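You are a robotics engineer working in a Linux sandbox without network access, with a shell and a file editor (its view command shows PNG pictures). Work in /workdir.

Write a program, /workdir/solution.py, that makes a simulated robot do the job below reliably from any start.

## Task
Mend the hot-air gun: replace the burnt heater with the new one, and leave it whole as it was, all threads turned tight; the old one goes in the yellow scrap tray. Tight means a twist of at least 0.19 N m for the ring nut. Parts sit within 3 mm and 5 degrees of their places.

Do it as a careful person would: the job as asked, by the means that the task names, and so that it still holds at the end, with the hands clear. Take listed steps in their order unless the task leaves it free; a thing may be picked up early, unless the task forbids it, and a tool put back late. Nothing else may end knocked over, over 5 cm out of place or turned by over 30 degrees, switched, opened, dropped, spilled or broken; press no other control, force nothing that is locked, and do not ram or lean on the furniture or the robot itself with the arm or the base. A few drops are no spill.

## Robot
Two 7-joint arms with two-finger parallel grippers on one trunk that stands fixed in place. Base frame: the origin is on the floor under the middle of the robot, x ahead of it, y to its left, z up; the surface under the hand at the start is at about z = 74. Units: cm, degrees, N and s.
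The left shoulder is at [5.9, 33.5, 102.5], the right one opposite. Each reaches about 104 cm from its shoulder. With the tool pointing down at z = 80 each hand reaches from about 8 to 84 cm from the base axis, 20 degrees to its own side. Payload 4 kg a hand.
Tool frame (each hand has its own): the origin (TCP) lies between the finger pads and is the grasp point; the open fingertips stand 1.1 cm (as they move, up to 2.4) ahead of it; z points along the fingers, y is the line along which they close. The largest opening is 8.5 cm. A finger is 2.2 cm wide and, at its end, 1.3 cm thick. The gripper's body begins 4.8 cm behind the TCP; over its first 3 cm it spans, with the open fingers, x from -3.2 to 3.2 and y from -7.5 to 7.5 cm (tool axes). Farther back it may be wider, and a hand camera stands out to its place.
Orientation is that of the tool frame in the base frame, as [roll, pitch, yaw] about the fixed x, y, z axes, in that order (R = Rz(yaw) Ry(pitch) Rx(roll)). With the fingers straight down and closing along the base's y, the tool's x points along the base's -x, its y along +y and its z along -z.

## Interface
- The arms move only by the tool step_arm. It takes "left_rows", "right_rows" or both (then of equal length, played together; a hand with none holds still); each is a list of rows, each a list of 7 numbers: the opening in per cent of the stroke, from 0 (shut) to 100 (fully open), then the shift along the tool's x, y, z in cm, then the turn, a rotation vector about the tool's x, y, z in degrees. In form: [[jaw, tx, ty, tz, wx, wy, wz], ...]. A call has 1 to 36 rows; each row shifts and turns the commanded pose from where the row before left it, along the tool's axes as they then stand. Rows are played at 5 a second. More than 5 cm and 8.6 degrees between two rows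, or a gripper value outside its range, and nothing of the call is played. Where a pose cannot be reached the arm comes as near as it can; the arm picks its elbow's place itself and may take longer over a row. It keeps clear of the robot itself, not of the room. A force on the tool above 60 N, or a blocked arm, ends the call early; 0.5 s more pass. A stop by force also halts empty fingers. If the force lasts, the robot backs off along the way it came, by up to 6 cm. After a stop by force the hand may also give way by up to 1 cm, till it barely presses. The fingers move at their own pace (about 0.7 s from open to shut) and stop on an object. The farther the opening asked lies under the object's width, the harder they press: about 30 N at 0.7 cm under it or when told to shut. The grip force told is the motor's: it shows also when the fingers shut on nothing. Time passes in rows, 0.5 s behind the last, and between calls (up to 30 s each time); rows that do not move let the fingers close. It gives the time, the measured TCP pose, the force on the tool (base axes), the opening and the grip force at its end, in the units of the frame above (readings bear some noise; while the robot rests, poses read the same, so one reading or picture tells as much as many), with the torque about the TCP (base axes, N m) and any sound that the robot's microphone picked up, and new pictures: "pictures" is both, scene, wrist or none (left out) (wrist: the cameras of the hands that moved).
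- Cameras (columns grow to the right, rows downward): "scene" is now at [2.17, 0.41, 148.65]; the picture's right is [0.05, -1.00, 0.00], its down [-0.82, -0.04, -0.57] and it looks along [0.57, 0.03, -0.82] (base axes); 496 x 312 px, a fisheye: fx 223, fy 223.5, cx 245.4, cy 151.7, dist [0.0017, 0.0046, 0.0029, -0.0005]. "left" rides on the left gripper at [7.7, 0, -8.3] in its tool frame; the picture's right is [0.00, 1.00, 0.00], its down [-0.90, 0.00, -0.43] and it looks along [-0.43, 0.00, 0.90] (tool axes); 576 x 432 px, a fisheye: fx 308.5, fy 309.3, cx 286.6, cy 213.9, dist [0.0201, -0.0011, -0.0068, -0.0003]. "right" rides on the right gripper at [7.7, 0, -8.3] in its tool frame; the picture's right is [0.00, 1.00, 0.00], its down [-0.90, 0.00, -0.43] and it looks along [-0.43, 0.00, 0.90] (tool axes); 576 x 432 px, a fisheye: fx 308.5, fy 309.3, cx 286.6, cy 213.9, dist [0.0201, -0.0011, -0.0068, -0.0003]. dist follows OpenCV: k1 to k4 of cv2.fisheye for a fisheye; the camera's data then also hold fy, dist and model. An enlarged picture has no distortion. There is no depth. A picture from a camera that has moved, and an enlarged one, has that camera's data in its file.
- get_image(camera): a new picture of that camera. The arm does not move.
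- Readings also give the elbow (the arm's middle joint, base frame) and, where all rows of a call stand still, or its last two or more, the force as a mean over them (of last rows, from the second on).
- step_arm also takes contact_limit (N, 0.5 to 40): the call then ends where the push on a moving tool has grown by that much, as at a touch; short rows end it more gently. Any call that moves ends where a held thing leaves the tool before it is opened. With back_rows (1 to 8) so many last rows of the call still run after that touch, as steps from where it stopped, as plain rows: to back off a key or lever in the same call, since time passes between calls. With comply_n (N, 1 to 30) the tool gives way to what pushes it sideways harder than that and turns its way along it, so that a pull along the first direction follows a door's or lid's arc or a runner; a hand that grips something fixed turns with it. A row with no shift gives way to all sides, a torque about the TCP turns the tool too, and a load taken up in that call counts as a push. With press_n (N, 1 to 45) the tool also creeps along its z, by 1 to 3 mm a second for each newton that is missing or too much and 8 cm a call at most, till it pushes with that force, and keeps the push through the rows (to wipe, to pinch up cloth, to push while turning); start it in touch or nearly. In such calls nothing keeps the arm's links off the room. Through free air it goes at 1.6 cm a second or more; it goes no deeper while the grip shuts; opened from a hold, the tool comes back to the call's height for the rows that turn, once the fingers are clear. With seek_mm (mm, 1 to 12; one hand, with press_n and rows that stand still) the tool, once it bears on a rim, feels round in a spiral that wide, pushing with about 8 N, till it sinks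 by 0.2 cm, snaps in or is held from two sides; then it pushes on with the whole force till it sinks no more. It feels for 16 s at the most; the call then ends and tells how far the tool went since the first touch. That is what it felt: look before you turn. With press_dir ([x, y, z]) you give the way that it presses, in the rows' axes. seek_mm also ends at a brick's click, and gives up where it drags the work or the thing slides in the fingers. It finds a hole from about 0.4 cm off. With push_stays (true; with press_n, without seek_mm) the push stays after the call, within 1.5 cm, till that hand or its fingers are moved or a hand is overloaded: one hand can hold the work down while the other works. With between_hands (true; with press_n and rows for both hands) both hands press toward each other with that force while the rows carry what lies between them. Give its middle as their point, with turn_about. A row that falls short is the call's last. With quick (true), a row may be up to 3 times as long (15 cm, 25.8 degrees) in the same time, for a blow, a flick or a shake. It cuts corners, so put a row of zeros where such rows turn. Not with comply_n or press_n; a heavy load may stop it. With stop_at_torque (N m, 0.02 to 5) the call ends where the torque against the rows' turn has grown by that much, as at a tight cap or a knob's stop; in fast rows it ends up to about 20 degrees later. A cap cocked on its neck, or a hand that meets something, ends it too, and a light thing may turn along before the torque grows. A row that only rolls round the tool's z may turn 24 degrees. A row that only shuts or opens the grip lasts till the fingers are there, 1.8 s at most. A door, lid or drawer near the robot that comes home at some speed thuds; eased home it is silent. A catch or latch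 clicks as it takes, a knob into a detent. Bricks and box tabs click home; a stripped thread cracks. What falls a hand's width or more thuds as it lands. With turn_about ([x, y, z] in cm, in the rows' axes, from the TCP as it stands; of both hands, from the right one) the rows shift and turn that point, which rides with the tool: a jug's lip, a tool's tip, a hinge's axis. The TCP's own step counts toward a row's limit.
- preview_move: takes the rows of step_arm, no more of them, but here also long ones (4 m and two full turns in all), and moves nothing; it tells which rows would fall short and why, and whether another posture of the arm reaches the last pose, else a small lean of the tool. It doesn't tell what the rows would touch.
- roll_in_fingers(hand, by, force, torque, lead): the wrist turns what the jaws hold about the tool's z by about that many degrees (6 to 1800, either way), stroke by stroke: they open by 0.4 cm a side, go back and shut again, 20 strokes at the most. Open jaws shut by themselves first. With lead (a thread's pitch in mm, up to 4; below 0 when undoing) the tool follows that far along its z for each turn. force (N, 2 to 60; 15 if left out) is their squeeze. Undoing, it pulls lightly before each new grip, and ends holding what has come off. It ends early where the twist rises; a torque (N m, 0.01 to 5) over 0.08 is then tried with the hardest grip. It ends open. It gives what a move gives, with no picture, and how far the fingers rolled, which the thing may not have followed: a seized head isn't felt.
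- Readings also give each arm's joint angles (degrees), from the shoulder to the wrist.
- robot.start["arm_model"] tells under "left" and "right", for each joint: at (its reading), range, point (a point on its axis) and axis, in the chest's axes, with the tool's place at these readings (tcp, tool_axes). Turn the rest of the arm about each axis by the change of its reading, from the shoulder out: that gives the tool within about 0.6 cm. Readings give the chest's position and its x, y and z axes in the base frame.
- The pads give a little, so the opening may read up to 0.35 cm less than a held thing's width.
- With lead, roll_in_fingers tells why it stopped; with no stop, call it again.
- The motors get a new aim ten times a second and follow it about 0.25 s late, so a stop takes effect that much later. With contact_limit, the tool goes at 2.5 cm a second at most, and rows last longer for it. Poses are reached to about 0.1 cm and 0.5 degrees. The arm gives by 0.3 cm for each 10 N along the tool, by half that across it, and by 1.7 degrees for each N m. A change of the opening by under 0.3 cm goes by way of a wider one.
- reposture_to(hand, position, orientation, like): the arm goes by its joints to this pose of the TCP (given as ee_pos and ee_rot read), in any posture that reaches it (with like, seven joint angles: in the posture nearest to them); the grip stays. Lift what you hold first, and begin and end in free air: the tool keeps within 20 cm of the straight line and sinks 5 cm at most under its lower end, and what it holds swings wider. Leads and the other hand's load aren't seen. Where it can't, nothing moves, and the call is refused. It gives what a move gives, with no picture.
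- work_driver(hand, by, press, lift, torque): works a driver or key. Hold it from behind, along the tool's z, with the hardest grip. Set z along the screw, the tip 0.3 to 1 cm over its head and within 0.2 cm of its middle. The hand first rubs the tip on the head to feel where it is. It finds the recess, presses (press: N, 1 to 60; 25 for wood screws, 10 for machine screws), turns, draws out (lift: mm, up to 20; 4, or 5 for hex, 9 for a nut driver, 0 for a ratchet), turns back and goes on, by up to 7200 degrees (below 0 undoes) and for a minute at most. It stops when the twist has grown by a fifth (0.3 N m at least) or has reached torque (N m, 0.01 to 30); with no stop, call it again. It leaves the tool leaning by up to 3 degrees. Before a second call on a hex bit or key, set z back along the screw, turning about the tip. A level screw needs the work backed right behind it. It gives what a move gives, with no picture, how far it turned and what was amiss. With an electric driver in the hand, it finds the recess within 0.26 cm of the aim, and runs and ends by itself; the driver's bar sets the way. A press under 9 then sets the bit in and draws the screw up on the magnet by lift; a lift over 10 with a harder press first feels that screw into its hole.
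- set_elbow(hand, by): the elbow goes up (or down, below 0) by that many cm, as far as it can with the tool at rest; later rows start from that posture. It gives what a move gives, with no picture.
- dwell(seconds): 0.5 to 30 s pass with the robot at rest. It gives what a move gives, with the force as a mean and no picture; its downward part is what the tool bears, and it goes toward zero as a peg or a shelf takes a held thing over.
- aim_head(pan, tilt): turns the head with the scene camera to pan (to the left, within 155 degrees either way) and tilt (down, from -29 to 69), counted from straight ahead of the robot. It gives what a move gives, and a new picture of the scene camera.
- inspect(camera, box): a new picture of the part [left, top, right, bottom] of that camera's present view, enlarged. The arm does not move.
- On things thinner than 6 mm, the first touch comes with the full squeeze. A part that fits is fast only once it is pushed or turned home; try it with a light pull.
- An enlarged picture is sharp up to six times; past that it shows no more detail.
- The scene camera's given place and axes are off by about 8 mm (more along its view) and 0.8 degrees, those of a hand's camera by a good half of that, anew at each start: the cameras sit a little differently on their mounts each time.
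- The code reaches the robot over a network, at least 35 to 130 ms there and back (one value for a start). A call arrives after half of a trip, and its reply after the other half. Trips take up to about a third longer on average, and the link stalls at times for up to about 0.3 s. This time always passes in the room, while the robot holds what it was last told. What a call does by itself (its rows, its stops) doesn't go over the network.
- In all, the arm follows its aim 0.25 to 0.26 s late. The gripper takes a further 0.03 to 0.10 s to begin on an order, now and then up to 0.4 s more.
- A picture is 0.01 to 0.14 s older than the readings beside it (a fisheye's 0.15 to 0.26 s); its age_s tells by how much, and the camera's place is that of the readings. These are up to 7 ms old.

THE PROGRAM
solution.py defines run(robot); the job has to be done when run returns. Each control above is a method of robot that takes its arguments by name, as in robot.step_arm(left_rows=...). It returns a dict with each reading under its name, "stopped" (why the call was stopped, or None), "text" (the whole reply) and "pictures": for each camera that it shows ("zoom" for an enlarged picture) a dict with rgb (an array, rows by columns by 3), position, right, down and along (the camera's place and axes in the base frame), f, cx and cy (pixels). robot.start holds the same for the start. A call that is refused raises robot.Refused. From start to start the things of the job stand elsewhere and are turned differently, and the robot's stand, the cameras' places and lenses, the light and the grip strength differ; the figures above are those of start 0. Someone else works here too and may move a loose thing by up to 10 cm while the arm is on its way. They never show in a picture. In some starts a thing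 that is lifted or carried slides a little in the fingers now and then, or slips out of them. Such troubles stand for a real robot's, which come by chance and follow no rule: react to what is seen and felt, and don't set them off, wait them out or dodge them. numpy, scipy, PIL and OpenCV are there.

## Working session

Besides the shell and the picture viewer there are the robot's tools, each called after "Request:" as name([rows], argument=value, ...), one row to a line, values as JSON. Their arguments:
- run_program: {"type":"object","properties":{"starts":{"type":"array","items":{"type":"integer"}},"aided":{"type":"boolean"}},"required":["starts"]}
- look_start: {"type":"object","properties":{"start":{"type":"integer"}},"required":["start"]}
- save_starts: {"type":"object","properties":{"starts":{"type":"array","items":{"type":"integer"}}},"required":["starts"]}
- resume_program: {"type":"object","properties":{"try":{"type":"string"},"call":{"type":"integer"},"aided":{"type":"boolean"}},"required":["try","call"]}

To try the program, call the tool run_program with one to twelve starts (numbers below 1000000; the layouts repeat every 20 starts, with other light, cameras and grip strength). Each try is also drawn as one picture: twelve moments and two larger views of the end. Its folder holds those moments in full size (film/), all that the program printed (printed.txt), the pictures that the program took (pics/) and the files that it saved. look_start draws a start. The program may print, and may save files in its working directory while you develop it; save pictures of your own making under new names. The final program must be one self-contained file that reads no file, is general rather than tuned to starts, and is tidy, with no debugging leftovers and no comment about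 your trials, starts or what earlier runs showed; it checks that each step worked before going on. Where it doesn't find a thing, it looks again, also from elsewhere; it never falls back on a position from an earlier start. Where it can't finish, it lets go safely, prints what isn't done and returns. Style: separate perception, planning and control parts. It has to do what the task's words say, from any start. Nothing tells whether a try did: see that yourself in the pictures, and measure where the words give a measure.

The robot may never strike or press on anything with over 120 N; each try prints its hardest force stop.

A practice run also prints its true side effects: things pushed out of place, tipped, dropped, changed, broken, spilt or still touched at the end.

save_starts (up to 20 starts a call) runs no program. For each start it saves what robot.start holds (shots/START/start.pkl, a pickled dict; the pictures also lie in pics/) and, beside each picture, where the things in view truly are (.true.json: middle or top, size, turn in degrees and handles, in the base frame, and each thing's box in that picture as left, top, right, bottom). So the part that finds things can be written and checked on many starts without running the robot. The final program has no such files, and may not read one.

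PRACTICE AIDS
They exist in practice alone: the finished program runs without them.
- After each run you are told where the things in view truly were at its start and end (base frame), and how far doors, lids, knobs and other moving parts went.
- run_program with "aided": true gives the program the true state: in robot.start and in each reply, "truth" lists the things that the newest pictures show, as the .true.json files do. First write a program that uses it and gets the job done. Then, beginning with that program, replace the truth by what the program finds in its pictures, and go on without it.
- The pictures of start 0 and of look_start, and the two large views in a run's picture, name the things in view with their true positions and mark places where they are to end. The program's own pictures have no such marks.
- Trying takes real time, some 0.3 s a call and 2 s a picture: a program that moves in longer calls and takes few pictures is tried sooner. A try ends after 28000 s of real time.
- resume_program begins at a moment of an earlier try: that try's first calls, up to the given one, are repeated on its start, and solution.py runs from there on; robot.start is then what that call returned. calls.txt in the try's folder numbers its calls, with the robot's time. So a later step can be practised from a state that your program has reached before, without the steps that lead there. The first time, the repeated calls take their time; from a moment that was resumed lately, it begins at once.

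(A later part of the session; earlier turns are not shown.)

```bash
cd /workdir; cat src/10_geometry.py src/20_shapes.py
```

```text
"""Mend a hot-air gun: take it apart, swap the burnt heater for the new one, put it together again.

The left hand does the work and holds every part from the side, with its camera on top.
Lengths are in cm, angles in degrees, forces in N.
"""
import contextlib
import itertools

import cv2
import numpy as np
from scipy.optimize import least_squares
from scipy.spatial.transform import Rotation

# ======================================================================================
# Geometry
# ======================================================================================
UP = np.array([0.0, 0.0, 1.0])
FLAT = np.array([1.0, 1.0, 0.0])
FINGERS_DOWN = np.diag([-1.0, 1.0, -1.0])


class Failure(Exception):
    """A step that could not be brought to its end."""


class Dropped(Failure):
    """A part is no longer in the hand, nor where it was meant to be put."""


def turn(vector):
    """The rotation matrix of a rotation vector in degrees."""
    return Rotation.from_rotvec(np.asarray(vector, float), degrees=True).as_matrix()


def turn_between(start, end):
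    """The rotation vector, in the axes of start, that takes start to end."""
    return Rotation.from_matrix(start.T @ end).as_rotvec(degrees=True)


def unit(vector):
    return vector / (np.linalg.norm(vector, axis=-1, keepdims=True) + 1e-12)


def bearing(vector):
    return float(np.degrees(np.arctan2(vector[1], vector[0])))


def towards(azimuth):
    return np.array([np.cos(np.radians(azimuth)), np.sin(np.radians(azimuth)), 0.0])


def attitude(azimuth, dip, bank=0.0):
    """Tool axes of a hand that comes from that azimuth and points down by dip, camera on top."""
    return turn([0, 0, azimuth]) @ turn([bank, 0, 0]) @ turn([0, 90 - dip, 0]) @ FINGERS_DOWN


def attitude_angles(R):
    """The azimuth (from -30 to 330, so that the wrist never winds up), dip and bank of these tool axes."""
    azimuth, bank, pitch = Rotation.from_matrix(R @ FINGERS_DOWN).as_euler("ZXY", degrees=True)
    return np.array([(azimuth + 30) % 360 - 30, 90 - pitch, bank])


class Pose:
    """A frame: its origin p and the matrix R of its axes. A part has its origin at its foot, z along its axis."""

    def __init__(self, p, R=None):
        self.p = np.array(p, float)
        self.R = np.eye(3) if R is None else np.array(R, float)

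    def __matmul__(self, other):
        return Pose(self.p + self.R @ other.p, self.R @ other.R)

    def inverse(self):
        return Pose(-self.R.T @ self.p, self.R.T)

    def outward(self, points):
        return np.asarray(points) @ self.R.T + self.p

    def inward(self, points):
        return (np.asarray(points) - self.p) @ self.R

    def shifted(self, shift):
        return Pose(self.p + shift, self.R)

    def turned(self, vector, point):
        """The pose turned by that rotation vector about the point."""
        R = turn(vector)
        return Pose(point + R @ (self.p - point), R @ self.R)

    def along(self, length):
        """The point that far along the z axis."""
        return self.p + length * self.R[:, 2]

    @property
    def lean(self):
        return float(np.degrees(np.arccos(np.clip(self.R[2, 2], -1, 1))))


# ======================================================================================
# Perception: shapes of the parts
# ======================================================================================
def circle(radius, height, centre=(0.0, 0.0), spacing=0.14):
    """Points and tangents of a level circle."""
    a = np.linspace(0, 2 * np.pi, max(8, int(2 * np.pi * radius / spacing)), endpoint=False)
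    points = np.stack([centre[0] + radius * np.cos(a), centre[1] + radius * np.sin(a), 0 * a + height], 1)
    return points, np.stack([-np.sin(a), np.cos(a), 0 * a], 1)


class Lathed:
    """A part that is round about its axis.

    hull: (height, radius) from foot to top; rims: (height, radius) of circles that show;
    flanks: (height, radius, height, radius) of walls whose outline shows;
    holes: (height, pitch radius, radius) of the six holes in its top.
    """
    spins = (0,)

    def __init__(self, hull, rims, flanks, holes=None):
        self.hull, self.rims, self.flanks, self.holes = np.array(hull, float), rims, flanks, holes
        self.height, self.radius = self.hull[-1, 0], self.hull[:, 1].max()
        self.middle = (self.hull[0, 0] + self.height) / 2
        if holes:
            self.spins = range(0, 60, 10)

    def contains(self, points):
        radius = np.interp(points[..., 2], *self.hull.T, left=0, right=0)
        return np.hypot(points[..., 0], points[..., 1]) < radius - 0.04

    def outline(self, eye, marks=True):
        """Points and tangents of the edges that show from the eye, in the part's frame; marks: with the holes."""
        pieces = [circle(radius, height) for height, radius in self.rims]
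        if self.holes and marks:
            height, pitch, radius = self.holes
            pieces += [circle(radius, height, pitch * towards(a)) for a in range(0, 360, 60)]
        for h0, r0, h1, r1 in self.flanks:
            cosine = (r0 + (r1 - r0) * (eye[2] - h0) / (h1 - h0)) / (np.hypot(*eye[:2]) + 1e-9)
            for side in (-1, 1) if abs(cosine) < 0.95 else ():
                out = towards(bearing(eye) + side * np.degrees(np.arccos(cosine)))
                low, high = r0 * out + h0 * UP, r1 * out + h1 * UP
                count = max(2, int(np.linalg.norm(np.cross(high - low, unit(eye - high))) / 0.14))
                pieces.append((np.linspace(low, high, count), np.tile(unit(high - low), (count, 1))))
        points, tangents = (np.concatenate(column) for column in zip(*pieces))
        rays = points[:, None] + unit(eye - points)[:, None] * np.geomspace(0.15, 16, 36)[:, None]
        shown = ~self.contains(rays).any(1)
        return points[shown], tangents[shown]


class TrayShape:
    """The scrap tray; x runs along its length."""
    half, height, middle, floor = np.array([6.0, 3.5]), 2.4, 1.2, 0.4
    spins = (0,)

    def outline(self, eye, marks=True):
        points, tangents = [], []
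        for along, across in ((0, 1), (1, 0)):
            for side in (-1, 1):
                facing = side * eye[across] > self.half[across]
                for t in np.arange(0.8 - self.half[along], self.half[along] - 0.7, 0.4):
                    point = np.array([0.0, 0.0, 0.0 if facing else self.height])
                    point[along], point[across] = t, side * (self.half[across] - 0.3 * facing)
                    points.append(point)
                    tangents.append(np.eye(3)[along])
        return np.array(points), np.array(tangents)


def hand_boxes(gap):
    """Middles and half sizes, in tool axes, of boxes that cover the hand at that opening."""
    tip, half = 2.4 - 1.3 * (gap / FULL_GAP) ** 2, gap / 2
    spans = [((-1.1, side * half, tip - 3.8), (1.1, side * (half + 1.3), tip)) for side in (-1, 1)]
    spans += [((-1.9, side * half, -4.8), (1.9, side * (half + 3.2), tip - 3.6)) for side in (-1, 1)]
    wide = 6.3 + 1.2 * gap / FULL_GAP
    spans += [((-2.2, -wide, -9.5), (2.2, wide, -4.8)), ((-3.5, -3.8, -12), (3.5, 3.8, -4.8)),
              ((-4.4, -4.4, -33), (4.4, 4.4, -12)), ((-5.4, -2.5, -13.5), (0, 2.5, -7.8)), ((3, -2.4, -12), (10, 2.4, -6.6))]
    first, second = np.array(spans, float).transpose(1, 0, 2)
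    return (first + second) / 2, np.abs(second - first) / 2


FULL_GAP = 8.5          # the fingers' widest opening
MAT_SIZE, MAT_THICKNESS = (27.5, 39.5), 0.9
NECK_HEIGHT = 13.7      # top of the handle's neck over the mat
RIBS_DEPTH = 4.5        # middle of the handle's blue ribs under the neck's top
SOCKET_DEPTH = 1.8      # how deep a heater sits in the neck
RACK_HEIGHT = 0.4       # foot of the new heater over the mat
NUT_HANG = 1.0          # how far the loose nut hangs under the barrel's foot
NUT_TRAVEL = 0.6        # the nut's way from loose to tight
THREAD_PITCH = 0.2

BARREL = Lathed(hull=[(0, 1.35), (7.78, 1.35), (8.7, 0.52), (10.2, 0.52)],
                rims=[(10.2, 0.52), (10.2, 0.42), (8.7, 0.52), (7.78, 1.35), (6.46, 1.35), (4.75, 1.35)],
                flanks=[(3.0, 1.35, 7.7, 1.35), (7.78, 1.35, 8.7, 0.52), (8.8, 0.52, 10.15, 0.52)])
SEATED_HEATER = Lathed(hull=[(0, 0.85), (7.8, 0.85)], rims=[(7.68, 0.86)],
                       flanks=[(2.3, 0.83, 7.7, 0.83)], holes=(7.8, 0.45, 0.1))
HEATER = Lathed(hull=[(0, 0.85), (7.8, 0.85)], rims=[(7.68, 0.86), (0, 0.84)],
                flanks=[(0.1, 0.84, 7.7, 0.83)], holes=(7.8, 0.45, 0.1))
HOOD = Lathed(hull=[(0, 1.1), (6.2, 1.1)], rims=[(6.12, 1.09), (0, 1.1)],
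              flanks=[(0.1, 1.1, 6.0, 1.1)], holes=(6.2, 0.61, 0.17))
NECK = Lathed(hull=[(-2.5, 1.95), (-1.2, 1.95), (-1.2, 1.6), (0, 1.6)], rims=[(0, 1.6), (0, 1.0), (-1.2, 1.95)], flanks=[])
NUT = Lathed(hull=[(0, 2.1), (2.3, 2.1), (2.7, 1.7), (2.7, 1.35), (9, 1.35)], rims=[(2.7, 1.45), (0, 2.0)],
             flanks=[(0.2, 2.12, 2.2, 2.12), (2.3, 2.05, 2.7, 1.75)])
TRAY = TrayShape()
```

```bash
cd /workdir; cat src/30_vision.py
```

```text
# ======================================================================================
# Perception: cameras and edge fitting
# ======================================================================================
class View:
    """A picture and its camera. mount (shift, turn; in the camera's axes) corrects the camera's given place."""

    def __init__(self, picture, mount=np.zeros(6)):
        self.picture, self.rgb = picture, picture.get("rgb")
        axes = np.array([picture["right"], picture["down"], picture["along"]], float).T
        self.given = Pose(picture["position"], Rotation.from_matrix(axes).as_matrix())
        self.eye = self.given @ Pose(mount[:3], turn(mount[3:]))
        self.focal = np.array([picture["f"], picture.get("fy", picture["f"])], float)
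        self.centre = np.array([picture["cx"], picture["cy"]], float)
        self.bend = np.array(picture["dist"], float) if picture.get("model") == "fisheye" else None

    def project(self, points):
        q = self.eye.inward(points)
        if self.bend is None:
            return q[..., :2] / np.maximum(q[..., 2:], 1e-3) * self.focal + self.centre
        off_axis = np.hypot(q[..., 0], q[..., 1]) + 1e-12
        angle = np.arctan2(off_axis, q[..., 2])
        bent = angle * np.polyval([*self.bend[::-1], 1], np.minimum(angle, 1.6) ** 2)
        return q[..., :2] * (bent / off_axis)[..., None] * self.focal + self.centre

    def cast(self, pixels, height):
        """Where the rays through these pixels meet the level plane at that height."""
        q = (np.asarray(pixels, float) - self.centre) / self.focal
        depth = np.ones(q.shape[:-1])
        if self.bend is not None:
            bent = np.hypot(q[..., 0], q[..., 1]) + 1e-12
            angle = bent
            for _ in range(4):
                angle = bent / np.polyval([*self.bend[::-1], 1], angle ** 2)
            q, depth = q * (np.sin(angle) / bent)[..., None], np.cos(angle)
        rays = np.concatenate([q, depth[..., None]], -1) @ self.eye.R.T
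        return self.eye.p + rays * ((height - self.eye.p[2]) / np.minimum(rays[..., 2:], -1e-3))

    def scale(self, point):
        """Pixels for each cm at that point."""
        ray = unit(point - self.eye.p)
        across = unit(np.cross(ray, self.eye.R[:, 1]))
        return float(np.linalg.norm(self.project(point + 0.1 * across) - self.project(point)) / 0.1)

    def shows(self, pixels, margin=2):
        return np.all((pixels > margin) & (pixels < np.array(self.rgb.shape[1::-1]) - 1 - margin), -1)


def sample(image, pixels):
    """The image's values at these pixels, zero outside it."""
    grid = np.asarray(pixels, np.float32).reshape(-1, pixels.shape[-2], 2)
    values = cv2.remap(image, grid, None, cv2.INTER_LINEAR, borderMode=cv2.BORDER_CONSTANT)
    return values.reshape(pixels.shape[:-1] + image.shape[2:])


def edge_field(image, blur, faint):
    """For each pixel the edge's strength times the cosine and the sine of twice its direction.

    With faint, the strength levels off at 1 for steps well over that contrast.
    """
    smooth = cv2.GaussianBlur(image, (0, 0), max(blur, 0.5))
    gain = max(blur, 0.8) * 2.5 / 8
    gx, gy = (cv2.Sobel(smooth, cv2.CV_32F, *order) * gain for order in ((1, 0), (0, 1)))
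    xx, yy, xy = (gx * gx).sum(2), (gy * gy).sum(2), (gx * gy).sum(2)
    field = np.dstack([xx - yy, 2 * xy])
    return field / (xx + yy + faint ** 2)[..., None] if faint else field


def doubled(normals):
    return np.stack([normals[..., 0] ** 2 - normals[..., 1] ** 2, 2 * normals[..., 0] * normals[..., 1]], -1)


def balanced(normals):
    """Doubled normals, weighted so that every direction counts alike and a mere straight line scores low."""
    twice = doubled(normals)
    weights = 1 / (3 + np.exp(8 * (twice @ twice.T - 1)).sum(1))
    return twice * (weights / (weights.sum() + 0.3))[:, None]


def lattice(reach, step):
    """Offsets on a grid of three dimensions."""
    ticks = [np.arange(-int(r / s + 0.5), int(r / s + 0.5) + 1) * s for r, s in zip(reach, step)]
    return np.stack(np.meshgrid(*ticks, indexing="ij"), -1).reshape(-1, 3)


def nudged(pose, change, pivot, axes=np.eye(3)):
    """The pose shifted by change[:3] and turned by change[3:] about its point at height pivot, in those axes."""
    R = turn(axes @ change[3:6]) @ pose.R
    return Pose(pose.along(pivot) + axes @ change[:3] - pivot * R[:, 2], R)


def coaxial(pose, other):
    """The pose, brought onto the other's foot and axis without a spin."""
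    return Pose(other.p, turn(np.degrees(np.cross(pose.R[:, 2], other.R[:, 2]))) @ pose.R)


def behind_hand(points, eye, tool, gap):
    """Which of the points the fingers and the palm hide from the eye."""
    middles, halves = (boxes[:5] for boxes in hand_boxes(gap))
    rays = tool.inward(points[:, None] + unit(eye - points)[:, None] * np.linspace(0.4, 9, 18)[:, None])
    return (np.abs(rays[:, :, None] - middles) < halves - 0.05).all(3).any((1, 2))


class Sighting:
    """One shape, matched to the edges in one view. hand: the pose and opening of a hand that may hide some of it."""

    def __init__(self, view, shape, pose, image=None, hand=None):
        self.view, self.shape, self.pose, self.hand = view, shape, pose, hand
        self.image = np.log(view.rgb.astype(np.float32) + 12) if image is None else image
        self.scale = view.scale(pose.along(shape.middle))
        self.quality = 0.0

    def outline(self, pose, marks=True):
        """The shape's edge points, their pixels and the edges' normals in the picture."""
        points, tangents = self.shape.outline(pose.inward(self.view.eye.p), marks)
        if self.hand:
            shown = ~behind_hand(pose.outward(points), self.view.eye.p, *self.hand)
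            points, tangents = points[shown], tangents[shown]
        pixels = self.view.project(pose.outward(points))
        course = unit(self.view.project(pose.outward(points + 0.01 * tangents)) - pixels)
        return points, pixels, course[:, ::-1] * [1, -1]

    def search(self, offsets, step, turns=(np.zeros(3),), pivot=0.0):
        """Moves the pose to the offset, turn and spin at which the outline lies best on edges."""
        field = edge_field(self.image, 0.7 * step * self.scale, 0.06)

        def scores(pose, shifts, marks=True):
            points, _, normals = self.outline(pose, marks)
            if not len(points):
                return np.zeros(len(shifts))
            pixels = self.view.project(pose.outward(points) + shifts[:, None])
            return (sample(field, pixels) * balanced(normals)).sum((1, 2))

        trials = []
        for change in turns:
            pose = nudged(self.pose, np.r_[0, 0, 0, change], pivot)
            batches = np.array_split(offsets, 1 + len(offsets) // 2000)
            score = np.concatenate([scores(pose, batch, marks=False) for batch in batches])
            best = offsets[np.argsort(-score)[:150]]
            for spin in self.shape.spins:
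                spun = Pose(pose.p, pose.R @ turn([0, 0, spin]))
                score = scores(spun, best)
                trials.append((score.max(), spun.shifted(best[score.argmax()])))
        score, self.pose = max(trials, key=lambda trial: trial[0])
        return score

    def match(self, field, reach):
        """Pairs each point of the outline with the best edge across it within reach."""
        points, pixels, normals = self.outline(self.pose)
        self.expected = max(len(points), 1)
        steps = np.linspace(-1, 1, 21) * max(reach * self.scale, 2.0)
        probes = pixels[:, None] + normals[:, None] * steps[:, None]
        values = sample(field, probes) if len(points) else np.zeros((0, 21, 2))
        across = (values * doubled(normals)[:, None]).sum(2)
        strength = np.sqrt(np.maximum(across, 0))
        left, here, right = strength[:, :-2], strength[:, 1:-1], strength[:, 2:]
        aligned = across[:, 1:-1] > 0.6 * np.linalg.norm(values[:, 1:-1], axis=2)
        merit = np.where((here >= left) & (here > right) & aligned & (here > 0.035), np.sqrt(here), 0)
        merit = merit * (1 - 0.6 * (steps[1:-1] / steps[-1]) ** 2)
        row, best = np.arange(len(points)), merit.argmax(1)
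        a, b, c = left[row, best], here[row, best], right[row, best]
        offset = steps[best + 1] + (steps[1] - steps[0]) * 0.5 * (a - c) / np.minimum(a - 2 * b + c, -1e-6)
        keep = (merit[row, best] > 0) & self.view.shows(pixels, 3)
        self.points, self.normals = points[keep], normals[keep]
        self.edges = (pixels + normals * offset[:, None])[keep]

    def misses(self, pose, view=None):
        """How far, in cm, the matched edges lie from the outline at that pose."""
        pixels = (view or self.view).project(pose.outward(self.points))
        return ((pixels - self.edges) * self.normals).sum(1) / self.scale

    def refine(self, spread, axes=np.eye(3), pivot=0.0, prior=None, grain=0.02):
        """Fits the pose to the edges. spread: how far it may stray from the prior (three shifts, three turns)."""
        self.bounds = (prior or self.pose, np.asarray(spread, float), axes, pivot)
        grain = max(grain, 0.4 / self.scale)
        field = edge_field(self.image, grain * self.scale, 0)
        for reach in (8, 5, 3, 3):
            self.match(field, reach * grain)
            if len(self.points) < 12:
                return self
            self.pose = solve(self.misses, self.pose, grain * reach / 3, *self.bounds)
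        self.quality = float((np.abs(self.misses(self.pose)) < 1.6 * grain).sum() / self.expected)
        return self


def softened(misses):
    """Residuals whose squares give Cauchy's loss, so that stray edges count little."""
    return 0.5 * np.sign(misses) * np.sqrt(np.log1p(misses ** 2))


def solve(misses, start, grain, prior, spread, axes, pivot):
    """The pose near start with the least misses."""
    lean = np.degrees(np.cross(prior.R[:, 2], start.R[:, 2]))
    strayed = np.r_[(start.along(pivot) - prior.along(pivot)) @ axes, lean @ axes]

    def errors(change):
        return np.r_[softened(misses(nudged(start, change, pivot, axes)) / grain), (strayed + change) / spread]

    return nudged(start, least_squares(errors, np.zeros(6), max_nfev=12).x, pivot, axes)


def fuse(first, second):
    """The one pose that suits the edges of both sightings of a thing."""
    def misses(pose):
        return np.concatenate([s.misses(coaxial(s.pose, pose)) for s in (first, second)])

    pose = first.pose
    for grain in (0.4, 0.12, 0.04):
        pose = solve(misses, pose, grain, *first.bounds)
    return pose


def calibrate(sightings, foot, slack):
    """Finds a camera's true mount from its sightings of an upright thing that stands within slack of that foot.

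    Gives the mount and the thing's foot.
    """
    def errors(x):
        misses = [s.misses(coaxial(s.pose, Pose(x[6:])), View(s.view.picture, x[:6])) for s in sightings]
        return np.r_[x[:3] / 0.6, x[3:6] / 0.8, (x[6:] - foot) / slack, softened(np.concatenate(misses) / grain)]

    x = np.r_[np.zeros(6), foot]
    for grain in (0.5, 0.1, 0.03):
        x = least_squares(errors, x, max_nfev=20).x
    return x[:6], x[6:]


def sweep(view, shape, centre, reach, count=4, tile=5.0, step=0.16):
    """The likeliest places of an upright shape whose foot is level with centre and within reach of it."""
    probe = Sighting(view, shape, Pose(centre))
    offsets = lattice((tile / 2, tile / 2, 0), (step, step, 1))
    fields, found = {}, []
    for middle in centre + lattice((reach, reach, 0), (tile, tile, 1)):
        top = middle + shape.height * UP
        if not view.shows(view.project(top), -10) or view.eye.inward(top)[2] < 3:
            continue
        level = int(round(2 * np.log2(max(0.6 * step * view.scale(top), 0.5))))
        if level not in fields:
            fields[level] = edge_field(probe.image, 2 ** (level / 2), 0.06)
        points, _, normals = probe.outline(Pose(middle), marks=False)
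        pixels = view.project(points + middle + offsets[:, None])
        score = (sample(fields[level], pixels) * balanced(normals)).sum((1, 2))
        found.append((score.max(), middle + offsets[score.argmax()]))
    places = []
    for _, place in sorted(found, key=lambda pair: -pair[0]):
        if len(places) < count and all(np.linalg.norm(place - other) > 1.5 for other in places):
            places.append(place)
    return places
```

```bash
cd /workdir; cat src/35_scene.py src/40_planning.py
```

```text
# ======================================================================================
# Perception: the things on the bench
# ======================================================================================
GOOD_FIT = 0.55     # the share of an outline that has to lie on edges


def sight_lattice(view, point, reach, depth, step):
    """Offsets within reach across the line of sight to the point, and within depth along it."""
    ray = unit(point - view.eye.p)
    across = unit(np.cross(ray, view.eye.R[:, 1]))
    return lattice((reach, reach, depth), (step, step, 0.6)) @ np.array([across, np.cross(ray, across), ray])


def sight_upright(view, shape, foot, reach, depth=0.5, step=0.1):
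    """Fits an upright shape whose foot is near that place."""
    sighting = Sighting(view, shape, Pose(foot))
    sighting.search(sight_lattice(view, foot + shape.middle * UP, reach, depth, step), step)
    return sighting.refine([1, 1, 1, 0.7, 0.7, 30], pivot=shape.middle)


def lying(shape, middle, heading):
    """The pose of a shape that lies level with its middle there and its top toward that heading."""
    R = turn([0, 0, heading]) @ turn([0, 90, 0])
    return Pose(middle - shape.middle * R[:, 2], R)


def end_for_end(shape, pose):
    return pose.turned(180 * pose.R[:, 0], pose.along(shape.middle))


def sight_lying(view, shape, pose, reach, depth, hand=None):
    """Fits a shape that lies about there, level or propped on something."""
    middle, side = pose.along(shape.middle), unit(np.cross(UP, pose.R[:, 2]))
    turns = [swing * UP + tilt * side for swing in (-7, 0, 7) for tilt in (-24, -12, 0, 12, 24)]
    sighting = Sighting(view, Lathed(shape.hull, shape.rims, shape.flanks), pose, hand=hand)
    sighting.search(sight_lattice(view, middle, reach, depth, 0.16), 0.16, turns, shape.middle)
    return sighting.refine([2, 2, 2, 12, 12, 1], sighting.pose.R, shape.middle)


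def shows_holes(view, shape, pose):
    """Whether the end that is taken for the top has the six holes in it."""
    height, pitch, _ = shape.holes
    angles = np.arange(0, 360, 5)
    circles = lattice((0.15, 0.15, 0), (0.05, 0.05, 1))[:, None] + [pitch * towards(a) + height * UP for a in angles]
    light = sample(np.log(view.rgb.mean(2, dtype=np.float32) + 12), view.project(pose.outward(circles)))
    return np.abs(light @ np.exp(6j * np.radians(angles))).max() / len(angles)


class GroundMap:
    """A view redrawn as seen from straight above, true for one height."""
    cell = 0.25

    def __init__(self, view, centre, reach=34.0):
        ticks = np.arange(-reach, reach, self.cell)
        self.corner = np.asarray(centre[:2]) - reach
        self.points = centre + np.stack([*np.meshgrid(ticks, ticks), np.zeros((len(ticks),) * 2)], -1)
        pixels = view.project(self.points)
        self.seen = view.shows(pixels)
        self.colour = sample(np.log(cv2.GaussianBlur(view.rgb.astype(np.float32), (0, 0), 1) + 12), pixels)
        self.distance = np.linalg.norm(self.points - centre, axis=2)

    def against_middle(self):
        """How much lighter each cell is than the ground round the middle, and how far its tint differs."""
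        difference = self.colour - np.median(self.colour[self.seen & (self.distance > 6) & (self.distance < 13)], 0)
        light = difference.mean(2)
        return light, np.linalg.norm(difference - light[..., None], axis=2)

    def cleaned(self, mask, close, clear):
        """The mask with gaps up to close cm filled and specks up to clear cm taken out."""
        mask = (mask & self.seen).astype(np.uint8)
        for operation, size in ((cv2.MORPH_CLOSE, close), (cv2.MORPH_OPEN, clear)):
            kernel = cv2.getStructuringElement(cv2.MORPH_ELLIPSE, (2 * int(size / self.cell / 2) + 1,) * 2)
            mask = cv2.morphologyEx(mask, operation, kernel)
        return mask

    def patches(self, mask, least):
        """The corner points of the hull of each patch of at least that many cm2, the largest first."""
        contours = cv2.findContours(mask, cv2.RETR_EXTERNAL, cv2.CHAIN_APPROX_SIMPLE)[0]
        contours = sorted((c for c in contours if cv2.contourArea(c) * self.cell ** 2 > least), key=cv2.contourArea)
        return [(cv2.convexHull(c)[:, 0] * self.cell + self.corner).astype(np.float32) for c in contours[::-1]]


def find_newcomers(view, earlier, shape, centre, count):
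    """Lying poses at which the shape's outline has turned up since the earlier view, the clearest first."""
    now, then = (GroundMap(v, centre + shape.radius * UP, reach=42) for v in (view, earlier))
    seen, near = now.seen & then.seen, np.ones((3, 3))
    colour = now.colour - np.median((now.colour - then.colour)[seen], 0)
    change = np.maximum(np.maximum(colour - cv2.dilate(then.colour, near), cv2.erode(then.colour, near) - colour), 0)
    change = np.minimum(np.linalg.norm(change, axis=2) / 0.15, 1) * seen
    field = edge_field(now.colour, 0.8, 0.12) * cv2.dilate(change, near)[..., None]
    starts, scores = [lying(shape, np.zeros(3), heading) for heading in range(0, 360, 8)], []
    for start in starts:
        points, tangents = shape.outline(start.inward(100 * UP), marks=False)
        columns, rows = np.rint(start.outward(points)[:, :2].T / now.cell).astype(int) + 24
        kernel = np.zeros((49, 49, 2))
        np.add.at(kernel, (rows, columns), -balanced(unit((tangents @ start.R.T)[:, :2])))
        scores.append(sum(cv2.filter2D(field[..., k], -1, kernel[..., k]) for k in (0, 1)))
    score, poses = np.max(scores, 0), []
    for _ in range(count):
        cell = np.unravel_index(score.argmax(), score.shape)
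        poses.append(starts[np.argmax([s[cell] for s in scores])].shifted(now.points[cell]))
        score[np.linalg.norm(now.points - now.points[cell], axis=2) < 2.5] = 0
    return poses


def find_mat(views, centre):
    """The corners of the mat round the gun's foot, or None."""
    groups = []
    for view in views:
        ground = GroundMap(view, centre)
        light, tint = ground.against_middle()
        pieces = ground.patches(ground.cleaned((tint < 0.1) & (np.abs(light) < 0.3), 0.5, 1.5), 60)
        groups.append([piece for piece in pieces if cv2.pointPolygonTest(piece, tuple(map(float, centre[:2])), True) > -8])
    boxes = [cv2.minAreaRect(np.concatenate(pieces)) for pieces in groups + [sum(groups, [])] if pieces]
    misfits = [np.abs(np.sort(box[1]) - MAT_SIZE).max() for box in boxes]
    return cv2.boxPoints(boxes[np.argmin(misfits)]) if boxes and min(misfits) < 4 else None


def find_leaflet(view, centre):
    """The foot line of the white leaflet behind the gun, as a pose whose x axis points away from it; or None."""
    ground = GroundMap(view, centre)
    light, tint = ground.against_middle()
    white = (tint < 0.25) & (light > 0.3) & (ground.points[..., 0] > centre[0] + 8)
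    pieces = ground.patches(ground.cleaned(ground.cleaned(white, 0.5, 0.6), 3.0, 2.0), 25)
    if not pieces:
        return None
    corners = cv2.approxPolyDP(cv2.convexHull(np.concatenate(pieces)), 1.0, True)[:, 0] @ np.eye(2, 3) + centre[2] * UP
    sides = np.roll(corners, -1, 0) - corners
    outward = unit(np.cross(sides, UP))
    outward *= np.sign(((corners - corners.mean(0)) * outward).sum(1))[:, None]
    facing = (outward[:, 0] < -0.75) & (((centre - corners) * outward).sum(1) > 10)
    best = np.argmax(np.linalg.norm(sides, axis=1) * facing)
    return Pose(corners[best], turn([0, 0, bearing(outward[best])])) if facing[best] else None


def is_bare(view, spot):
    """Whether the table shows round that spot with nothing on it."""
    ground = GroundMap(view, spot, reach=3.5)
    darkest, lightest = np.percentile(ground.colour, [3, 97], axis=(0, 1))
    return bool(ground.seen.all() and (lightest - darkest).max() < 0.35)


def yellowness(rgb):
    """How yellow each pixel is, from 0 (wood, mat, metal) to 1 (the tray)."""
    red, green, blue = np.moveaxis(np.log(cv2.GaussianBlur(rgb.astype(np.float32), (0, 0), 0.7) + 12), -1, 0)
    return np.clip((green - blue - np.maximum(red - green, 0.15) - 0.3) / 0.35, 0, 1)


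def find_tray(view, centre):
    """The tray's sighting, or None. centre lies on the mat."""
    yellow = yellowness(view.rgb)
    ground = GroundMap(view, centre + (TRAY.height - 0.5) * UP)
    mask = ground.cleaned(sample(yellow, view.project(ground.points)) > 0.5, 1.5, 1.0)
    best = None
    for patch in ground.patches(mask, 10)[:3]:
        guess = Pose([*cv2.minAreaRect(patch)[0], centre[2]])
        sighting = Sighting(view, TRAY, guess, image=np.dstack([yellow, yellow]))
        sighting.search(lattice((4.5, 4.5, 0), (0.3, 0.3, 1)), 0.45, turns=[UP * a for a in range(0, 180, 5)])
        sighting.refine([1, 1, 0.1, 0.5, 0.5, 30], grain=0.1)
        if best is None or sighting.quality > best.quality:
            best = sighting
    return best if best and best.quality > 0.45 else None


def tray_is_filled(view, tray):
    """Whether something of a heater's size lies on the tray's yellow floor."""
    floor = lattice((*(TRAY.half - 1.0), 0), (0.25, 0.25, 1)) + (TRAY.floor + 0.8) * UP
    pixels = view.project(tray.outward(floor))
    covered = view.shows(pixels) & (sample(yellowness(view.rgb), pixels) < 0.3)
    return covered.sum() * 0.25 ** 2 > 4


def sight_held(view, tool, part, held):
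    """Fits a part between the fingers. It can slide along the pads and turn about the line in which they close."""
    best = None
    for reach, swings in ((0.4, [0]), (2.0, range(-36, 37, 6))):
        sighting = Sighting(view, part.shape, tool @ held, hand=(tool, part.width))
        offsets = lattice((reach, 0.1, reach), (0.1, 0.1, 0.1)) @ tool.R.T
        sighting.search(offsets, 0.1, turns=[swing * tool.R[:, 1] for swing in swings], pivot=part.grip)
        sighting.refine([1, 0.1, 1, 0.5, 6, 0.5], axes=tool.R, pivot=part.grip)
        if best is None or sighting.quality > best.quality:
            best = sighting
        if best.quality > 0.7:
            break
    return best


def hood_is_down(view, neck):
    """Whether the golden hood shows just over the neck's grey top, and not the dark heater."""
    facing = bearing(view.eye.p - neck)
    wall = [neck + towards(facing + a) + h * UP for a in (-20, 0, 20) for h in (0.4, 0.7, 1.0)]
    top = [neck + 1.35 * towards(facing + a) for a in range(-60, 61, 15)]
    colours = sample(np.log(view.rgb.astype(np.float32) + 12), view.project(np.array([wall, top])))
    warmth = np.median(colours[..., 1] - colours[..., 2], axis=1)
    return warmth[0] - warmth[1] > 0.4


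def find_ribs(view, expected):
    """The point, level with the expected one, at which the handle's blue ribs show in an enlarged picture; or None."""
    scale = view.scale(expected)
    colour = np.log(cv2.GaussianBlur(view.rgb.astype(np.float32), (0, 0), 0.17 * scale) + 12)
    blueness = colour[..., 2] - colour[..., 0]
    blue = blueness > np.percentile(blueness, 92) + 0.4
    _, _, stats, middles = cv2.connectedComponentsWithStats(blue.astype(np.uint8))
    areas = stats[:, cv2.CC_STAT_AREA] / scale ** 2
    points = view.cast(middles[(areas > 2) & (areas < 10)], expected[2])
    return min(points, key=lambda point: np.linalg.norm(point - expected), default=None)


# ======================================================================================
# Planning
# ======================================================================================
SIDE_DIP = 20           # how far the hand points down when it holds an upright part
STAND_OFF = 7.0         # the hand looks at a part from this far back before it takes it
SHALLOW = 0.8           # the burnt heater is held this far out to the fingertips, to be laid down flat
LAYING_PLAY = 0.9       # how far the fingers open in the tray


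class Part:
    """A loose part of the gun.

    grip: height of the grasp over its foot; seat: height of its foot over the neck when it is home;
    engage: how far it slides down over or into its mate; skirt: how far it reaches under its foot when carried;
    bulk: (height, radius) of balls that cover it; standing: what shows of it in its place, if not all.
    """

    def __init__(self, name, shape, width, grip, seat, engage, bulk, skirt=0.0, standing=None):
        self.name, self.shape, self.standing, self.width, self.grip = name, shape, standing or shape, width, grip
        self.seat, self.engage, self.skirt, self.bulk = seat, engage, skirt, np.array(bulk, float)

    def balls(self, pose):
        return np.c_[pose.p + self.bulk[:, :1] * pose.R[:, 2], self.bulk[:, 1]]


def rod(radius, length):
    return [(h, radius) for h in np.linspace(radius, length - 0.6 * radius, int(length / radius) + 1)]


BARREL_SET = Part("barrel", BARREL, 2.7, 4.6, 0.0, 6.2, [(1.0, 2.2)] + rod(1.4, 9) + [(9.8, 0.6)], skirt=NUT_HANG)
MICA_HOOD = Part("mica hood", HOOD, 2.2, 4.4, 0.0, 6.0, rod(1.1, 6.2))
OLD_ELEMENT, NEW_ELEMENT = (Part(name, HEATER, 1.7, 6.0, -SOCKET_DEPTH, SOCKET_DEPTH, rod(0.85, 7.8), standing=SEATED_HEATER)
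                            for name in ("burnt heater", "new heater"))
BOX_CORNERS = np.array(list(itertools.product((-1, 1), repeat=3)))


def ring(centre, radius, size):
    count = int(2 * np.pi * radius / size) + 1
    return np.array([[*(centre + radius * towards(a)), size] for a in np.linspace(0, 360, count, endpoint=False)])


class Bench:
    """What is known of the bench: the fixed things, and where each loose part is."""

    def __init__(self, neck):
        self.neck = np.array(neck, float)       # middle of the neck's top
        self.level = self.neck[2] - NECK_HEIGHT  # height of the mat
        self.mat = self.leaflet = self.tray = self.rack = None
        self.spots = []                         # where a part could stand, on the mat or on bare table
        self.places = {}                        # part: its pose, unless it is in the hand

    @property
    def centre(self):
        return self.neck * FLAT + self.level * UP

    def note(self, part, foot):
        """Notes where the part stands. If it sits in the gun, that also tells where the gun is now."""
        if foot[2] > self.level + NECK_HEIGHT / 2:
            self.move_gun(foot)
        self.places[part] = Pose(foot)

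    def move_gun(self, point):
        """Puts the gun's axis through the point. If that is far off, the board has been pushed with all that is on it."""
        shift = (point - self.neck) * FLAT
        pushed = np.linalg.norm(shift) > 0.6
        for part, pose in self.places.items():
            if pose.p[2] > self.level + NECK_HEIGHT / 2 or (pushed and self.on_mat(pose.p) > 0):
                self.places[part] = pose.shifted(shift)
        self.neck = self.neck + shift
        if pushed:
            self.spots = ([spot + shift for spot in self.spots if self.on_mat(spot) > 0]
                          + [spot for spot in self.spots if max(self.on_mat(spot), self.on_mat(spot - shift)) < 0])
            self.mat, self.tray, self.rack = np.float32(self.mat + shift[:2]), self.tray.shifted(shift), self.rack + shift

    def balls(self, but=()):
        """Balls (x, y, z, radius) that cover everything that stands on the bench."""
        c = self.centre
        balls = [ring(c, 4.6, 0.8), ring(c + 3.4 * UP, 3.3, 1.0), ring(c + 5.6 * UP, 2.2, 1.1)]
        balls.append([[*(c + h * UP), 2.0] for h in np.arange(7, NECK_HEIGHT - 1, 1.3)])
        if self.rack is not None:
            balls += [ring(self.rack * FLAT + self.level * UP, 2.3, 0.7), [[*(self.rack + 0.4 * UP), 1.7]]]
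        if self.tray is not None:
            x, y = TRAY.half - 0.2
            corners = [(x, y), (-x, y), (-x, -y), (x, -y), (x, y)]
            edge = np.concatenate([np.linspace(a, b, 20) for a, b in zip(corners, corners[1:])])
            for height in (TRAY.height - 0.2, 1.0):
                balls.append(np.c_[self.tray.outward(np.c_[edge, np.full(len(edge), height)]), np.full(len(edge), 0.2)])
        balls += [part.balls(pose) for part, pose in self.places.items() if part not in but]
        return np.concatenate(balls)

    def room(self, tool, gap, balls, load=None, floor=True):
        """The least distance from the hand, and from the load (its balls in tool axes), to anything."""
        middles, halves = hand_boxes(gap)
        local = tool.inward(balls[:, :3])
        beyond = np.abs(local[:, None] - middles) - halves
        outside = np.linalg.norm(np.maximum(beyond, 0), axis=2) + np.minimum(beyond.max(2), 0)
        room = (outside - balls[:, 3:]).min()
        corners = tool.outward(middles[:, None] + halves[:, None] * BOX_CORNERS)
        room = min(room, corners[0 if floor else 2:, :, 2].min() - self.level)
        if self.leaflet is not None:
            x, _, z = self.leaflet.inward(corners.reshape(-1, 3)).T
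            room = min(room, (x + 0.25 * z).min())
        if load is not None:
            room = min(room, (np.linalg.norm(local[:, None] - load[:, :3], axis=2) - balls[:, 3:] - load[:, 3]).min())
            if floor:
                room = min(room, (tool.outward(load[:, :3])[:, 2] - load[:, 3]).min() - self.level)
        return float(room)

    def on_mat(self, point):
        """How far inside the mat's edge the point lies."""
        return cv2.pointPolygonTest(self.mat, (float(point[0]), float(point[1])), True)


class Reach:
    """Judges how comfortably the arm reaches a pose."""

    def __init__(self, start, side):
        model = start["arm_model"][side]
        joints = np.array(model["point"], float)
        self.shoulder = np.array(start["chest position"]) + joints[1] @ np.array(start["chest axes"])
        self.upper, self.fore, self.hand = np.linalg.norm(np.diff([*joints[1::2], model["tcp"]], axis=0), axis=1)

    def ease(self, tool):
        """Degrees left to the nearest joint's end, with the best elbow that stays high; under 0 is out of reach."""
        span = tool.along(-self.hand) - self.shoulder
        length = np.linalg.norm(span)
        cosine = (length ** 2 - self.upper ** 2 - self.fore ** 2) / (2 * self.upper * self.fore)
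        if abs(cosine) >= 1:
            return -30 * abs(cosine)
        bend = np.degrees(np.arccos(cosine))
        way = span / length
        left = unit(np.cross(UP, way))
        out = (self.upper ** 2 - self.fore ** 2 + length ** 2) / (2 * length)
        swivel = np.radians([0, 20, 40, 60])[:, None]
        elbow = out * way + np.sqrt(self.upper ** 2 - out ** 2) * (np.cos(swivel) * np.cross(way, left) + np.sin(swivel) * left)
        forearm = unit(span - elbow) @ tool.R
        pitch = np.degrees(np.arccos(np.clip(forearm[:, 2], -1, 1)))
        twist = -np.degrees(np.arctan2(forearm[:, 1], -forearm[:, 0]))
        twist = np.abs(twist) if attitude_angles(tool.R)[1] > 60 else twist
        return float(min((bend - 12) * 0.7, 142 - bend, np.minimum(115 - pitch, twist - 8).max()))


def side_grasp(part, foot, azimuth, dip=SIDE_DIP):
    """The tool's pose that holds an upright part standing there."""
    return Pose(foot + part.grip * UP, attitude(azimuth, dip))


def placing(held, foot, azimuth):
    """The tool's pose that stands the held part (its pose in tool axes) upright on that spot."""
    R = attitude(azimuth, SIDE_DIP)
    axis = R @ held.R[:, 2]
    lean = np.degrees(np.arccos(np.clip(axis[2], -1, 1)))
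    if lean > 0.8:
        R = turn(unit(np.cross(axis, UP)) * lean) @ R
    return Pose(foot - R @ held.p, R)


def backed(tool, distance=STAND_OFF):
    return Pose(tool.along(-distance), tool.R)


def working_gap(part):
    return part.width + 2.6


def plan_swing(bench, reach):
    """The azimuths between which the hand swings to turn the nut."""
    nut = bench.neck + 0.6 * UP
    balls = bench.balls(but=list(bench.places))
    balls = balls[balls[:, 2] < bench.level + 9]
    usable = [az for az in range(40, 136, 2)
              if reach.ease(Pose(nut, attitude(az, SIDE_DIP))) > 6
              and bench.room(Pose(nut, attitude(az, SIDE_DIP)), 5.6, balls) > 1.5]
    if len(usable) < 8:
        raise Failure("the hand has no room to turn the nut")
    high = min(usable[-1], max(usable[0], 60) + 50)
    return max(usable[0], high - 50), high


def plan_usual_azimuth(bench, reach):
    """The azimuth that suits both the gun and the new heater's rack, so that parts are carried without a turn."""
    def merit(azimuth):
        grasps = [side_grasp(NEW_ELEMENT, foot, azimuth) for foot in (bench.rack, bench.neck)]
        return min(22, *(reach.ease(pose) for grasp in grasps for pose in (grasp, backed(grasp)))) - 0.1 * abs(azimuth - 88)

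    return max(range(70, 111, 3), key=merit)


def grasp_merit(bench, reach, part, foot, azimuth, balls):
    """The least room, and the least ease, of the hand while it comes down, takes or leaves an upright part."""
    grasp = side_grasp(part, foot, azimuth)
    poses = [grasp, backed(grasp), backed(grasp, STAND_OFF / 2), grasp.shifted(6 * UP), backed(grasp).shifted(6 * UP)]
    ease = min(reach.ease(pose) for pose in poses)
    return (min(bench.room(pose, working_gap(part), balls) for pose in poses) if ease > 0 else -9), ease


def plan_azimuth(bench, reach, part, foot, wanted, blocked=()):
    """From where the hand gets at an upright part: the wanted azimuth if it will do, else the nearest that does."""
    balls = bench.balls(but=[part])
    choices = sorted(wanted + np.arange(-90, 91, 10), key=lambda azimuth: abs(azimuth - wanted))
    choices = [azimuth for azimuth in choices if all(abs(azimuth - other) > 15 for other in blocked)]
    for least in (1.0, 0.3):
        for azimuth in choices:
            room, ease = grasp_merit(bench, reach, part, foot, azimuth, balls)
            if room > least and ease > 5 * least:
                return azimuth
    raise Failure(f"the hand can't get at the {part.name}")


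def plan_spots(bench, views):
    """Spots on the mat, and those beside it on the working hand's side at which a view shows bare table."""
    spots = []
    for spot in bench.centre + lattice((13.5, 28.5, 0), (1.5, 1.5, 1)):
        inside, table = bench.on_mat(spot), spot - MAT_THICKNESS * UP
        if inside > 0:
            spots.append(spot)
        elif spot[1] > bench.mat[:, 1].max() + 1 and any(is_bare(view, table) for view in views):
            spots.append(table)
    return spots


def plan_parking(bench, reach, part, usual, avoid=()):
    """A free spot for the part, and the hand's azimuth there.

    It leaves the hand room at the new heater and in the tray. avoid: spots that didn't do.
    """
    grasp = side_grasp(NEW_ELEMENT, bench.rack, usual)
    burnt = backed(side_grasp(OLD_ELEMENT, np.zeros(3), usual), SHALLOW).inverse()
    later = [(pose, working_gap(NEW_ELEMENT)) for pose in (grasp, backed(grasp))]
    later += [(pose, OLD_ELEMENT.width + LAYING_PLAY) for pose in plan_laying(bench, reach, OLD_ELEMENT, burnt, 1)]
    balls = bench.balls(but=[part])
    low = balls[balls[:, 2] - balls[:, 3] < bench.level + 12]
    options = []
    for spot in bench.spots:
        free = (np.linalg.norm((low[:, :3] - spot) * FLAT, axis=1) - low[:, 3]).min() - part.bulk[:, 1].max()
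        level = abs(bench.on_mat(spot)) - part.bulk[:, 1].max()
        if free < 1.2 or level < 0.4 or any(np.linalg.norm(spot - other) < 4 for other in avoid):
            continue
        spare = min(bench.room(tool, gap, part.balls(Pose(spot))) for tool, gap in later)
        merit = min(free, 3) + min(level, 2) + 2 * min(spare, 2.5) - 8 * (spare < 1.1)
        merit -= 0.08 * np.linalg.norm(spot - bench.centre)
        options += [(merit - 0.03 * abs(swing), spot, usual + swing) for swing in (0, -15, 15, -30, 30)]
    best = None
    for merit, foot, azimuth in sorted(options, key=lambda option: -option[0]):
        if best and merit + 6 < best[0]:
            break
        room, ease = grasp_merit(bench, reach, part, foot, azimuth, balls)
        merit += 2 * min(room, 2) + 0.1 * min(ease, 20)
        if room > 0.8 and ease > 6 and (best is None or merit > best[0]):
            best = merit, foot, azimuth
    if best is None:
        raise Failure(f"there is no room for the {part.name}")
    return best[1:]


def plan_laying(bench, reach, part, held, count=6):
    """Poses of the tool that lay the held part down in the tray, the best first."""
    balls = bench.balls(but=[part])
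    rim = np.abs(bench.tray.inward(balls[:, :3]) - [0, 0, 1.5]).dot(np.diag(1 / np.r_[TRAY.half, 1.0])).max(1) < 1
    load = part.balls(held)
    gap = part.width + LAYING_PLAY
    middles, halves = hand_boxes(part.width)
    tips = (middles[:2, None] + halves[:2, None] * BOX_CORNERS).reshape(-1, 3)
    length_way = bearing(bench.tray.R[:, 0])
    options = []
    for end, skew, dip, bank in itertools.product((0, 180), range(-30, 31, 10), range(70, 121, 10), range(-30, 31, 10)):
        azimuth = (length_way + end + skew + 30) % 360 - 30
        R = attitude(azimuth, dip, bank)
        body = load[:, :3] @ R.T
        lowest = min((body[:, 2] - load[:, 3]).min(), (tips @ R.T)[:, 2].min())
        fall = body[:, 2].mean() - part.width / 2 - lowest
        tool = Pose(bench.tray.along(TRAY.floor - lowest) - body.mean(0) * FLAT, R)
        ease = min(reach.ease(tool), reach.ease(tool.shifted(12 * UP)))
        if ease > 3 and fall < 2.1 and -15 < azimuth < 290:
            cost = 1.2 * fall + 0.02 * abs(skew) + 0.02 * abs(bank) + 0.002 * abs(azimuth - 90) - 0.1 * min(ease, 20)
            options.append((cost, tool))
    shifts = lattice((1.2, 0.8, 0), (1.2, 0.8, 1)) @ bench.tray.R.T
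    plans = []
    for cost, middle in sorted(options, key=lambda option: option[0]):
        if len(plans) >= count and cost - 5 > plans[count - 1][0]:
            break
        for tool in (middle.shifted(shift) for shift in shifts):
            inside = bench.room(tool, gap, balls[rim], load, floor=False)
            if inside < 0.25:
                continue
            around = min(bench.room(tool.shifted(lift * UP), gap, balls[~rim], load, floor=False) for lift in (0, 4, 8))
            if around > 0.4:
                plans.append((cost - 3 * min(inside, 0.7) - 1.5 * min(around, 2), tool))
        plans.sort(key=lambda plan: plan[0])
    return [tool for _, tool in plans[:count]]


def glide(start, goal, step=3.0, swing=8.0):
    """Poses, a row apart, from start (left out) to goal. The hand turns far about the vertical only pointing down."""
    first, last = attitude_angles(start.R), attitude_angles(goal.R)
    knots = [first, last]
    if abs(first[0] - last[0]) > 45 and min(first[1], last[1]) < 60 < max(first[1], last[1]):
        knots.insert(1, np.array([first[0] if first[1] < last[1] else last[0], 85, 0]))
    sums = np.r_[0, np.cumsum(np.abs(np.diff(knots, axis=0)).sum(1) + 1e-6)]
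    count = max(1, int(np.ceil(np.linalg.norm(goal.p - start.p) / step)))
    while True:
        poses = [Pose(start.p + t * (goal.p - start.p),
                      attitude(*(np.interp(t * sums[-1], sums, column) for column in np.transpose(knots))))
                 for t in np.linspace(0, 1, count + 1)]
        widest = max(np.linalg.norm(turn_between(a.R, b.R)) for a, b in zip(poses, poses[1:]))
        if widest <= swing:
            return poses[1:]
        count = max(count + 1, int(count * widest / swing))


def plan_wiggles(tool):
    """Ways to twist and to rock the held barrel about its axis, each a list of poses; the gentler ones first."""
    pivot = tool.p - 3 * UP
    for twist, rock in ((2, 2.0), (3, 3.0)):
        steps = [*range(1, twist), *range(twist, -twist, -1), *range(-twist, 1)]
        yield [tool.turned(7.5 * step * UP, pivot) for step in steps]
        yield [tool.turned(rock * towards(azimuth), pivot) for azimuth in range(0, 720, 45)] + [tool]


def plan_route(bench, reach, start, goal, gap, load=None, but=()):
    """Corners of the lowest way to the goal (up, across, down) that keeps hand and load clear of things."""
    balls = bench.balls(but=but)
    best = None
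    for height in np.arange(min(start.p[2], goal.p[2]), bench.level + 42, 2.0):
        first, second = (pose.shifted(max(height - pose.p[2], 0) * UP) for pose in (start, goal))
        across = glide(first, second, step=1.5)
        ends = min(bench.room(pose, gap, balls, load) for pose in (start, goal))
        room = min(bench.room(pose, gap, balls, load) for pose in across)
        corners = [pose for pose, end in ((first, start), (second, goal)) if pose.p[2] > end.p[2] + 0.1] + [goal]
        if room > np.clip(ends - 0.2, 1.0, 2.0):
            return corners
        if best is None or room > best[0]:
            best = room, corners
    if best[0] < 0:
        raise Failure("the hand finds no clear way")
    return best[1]
```

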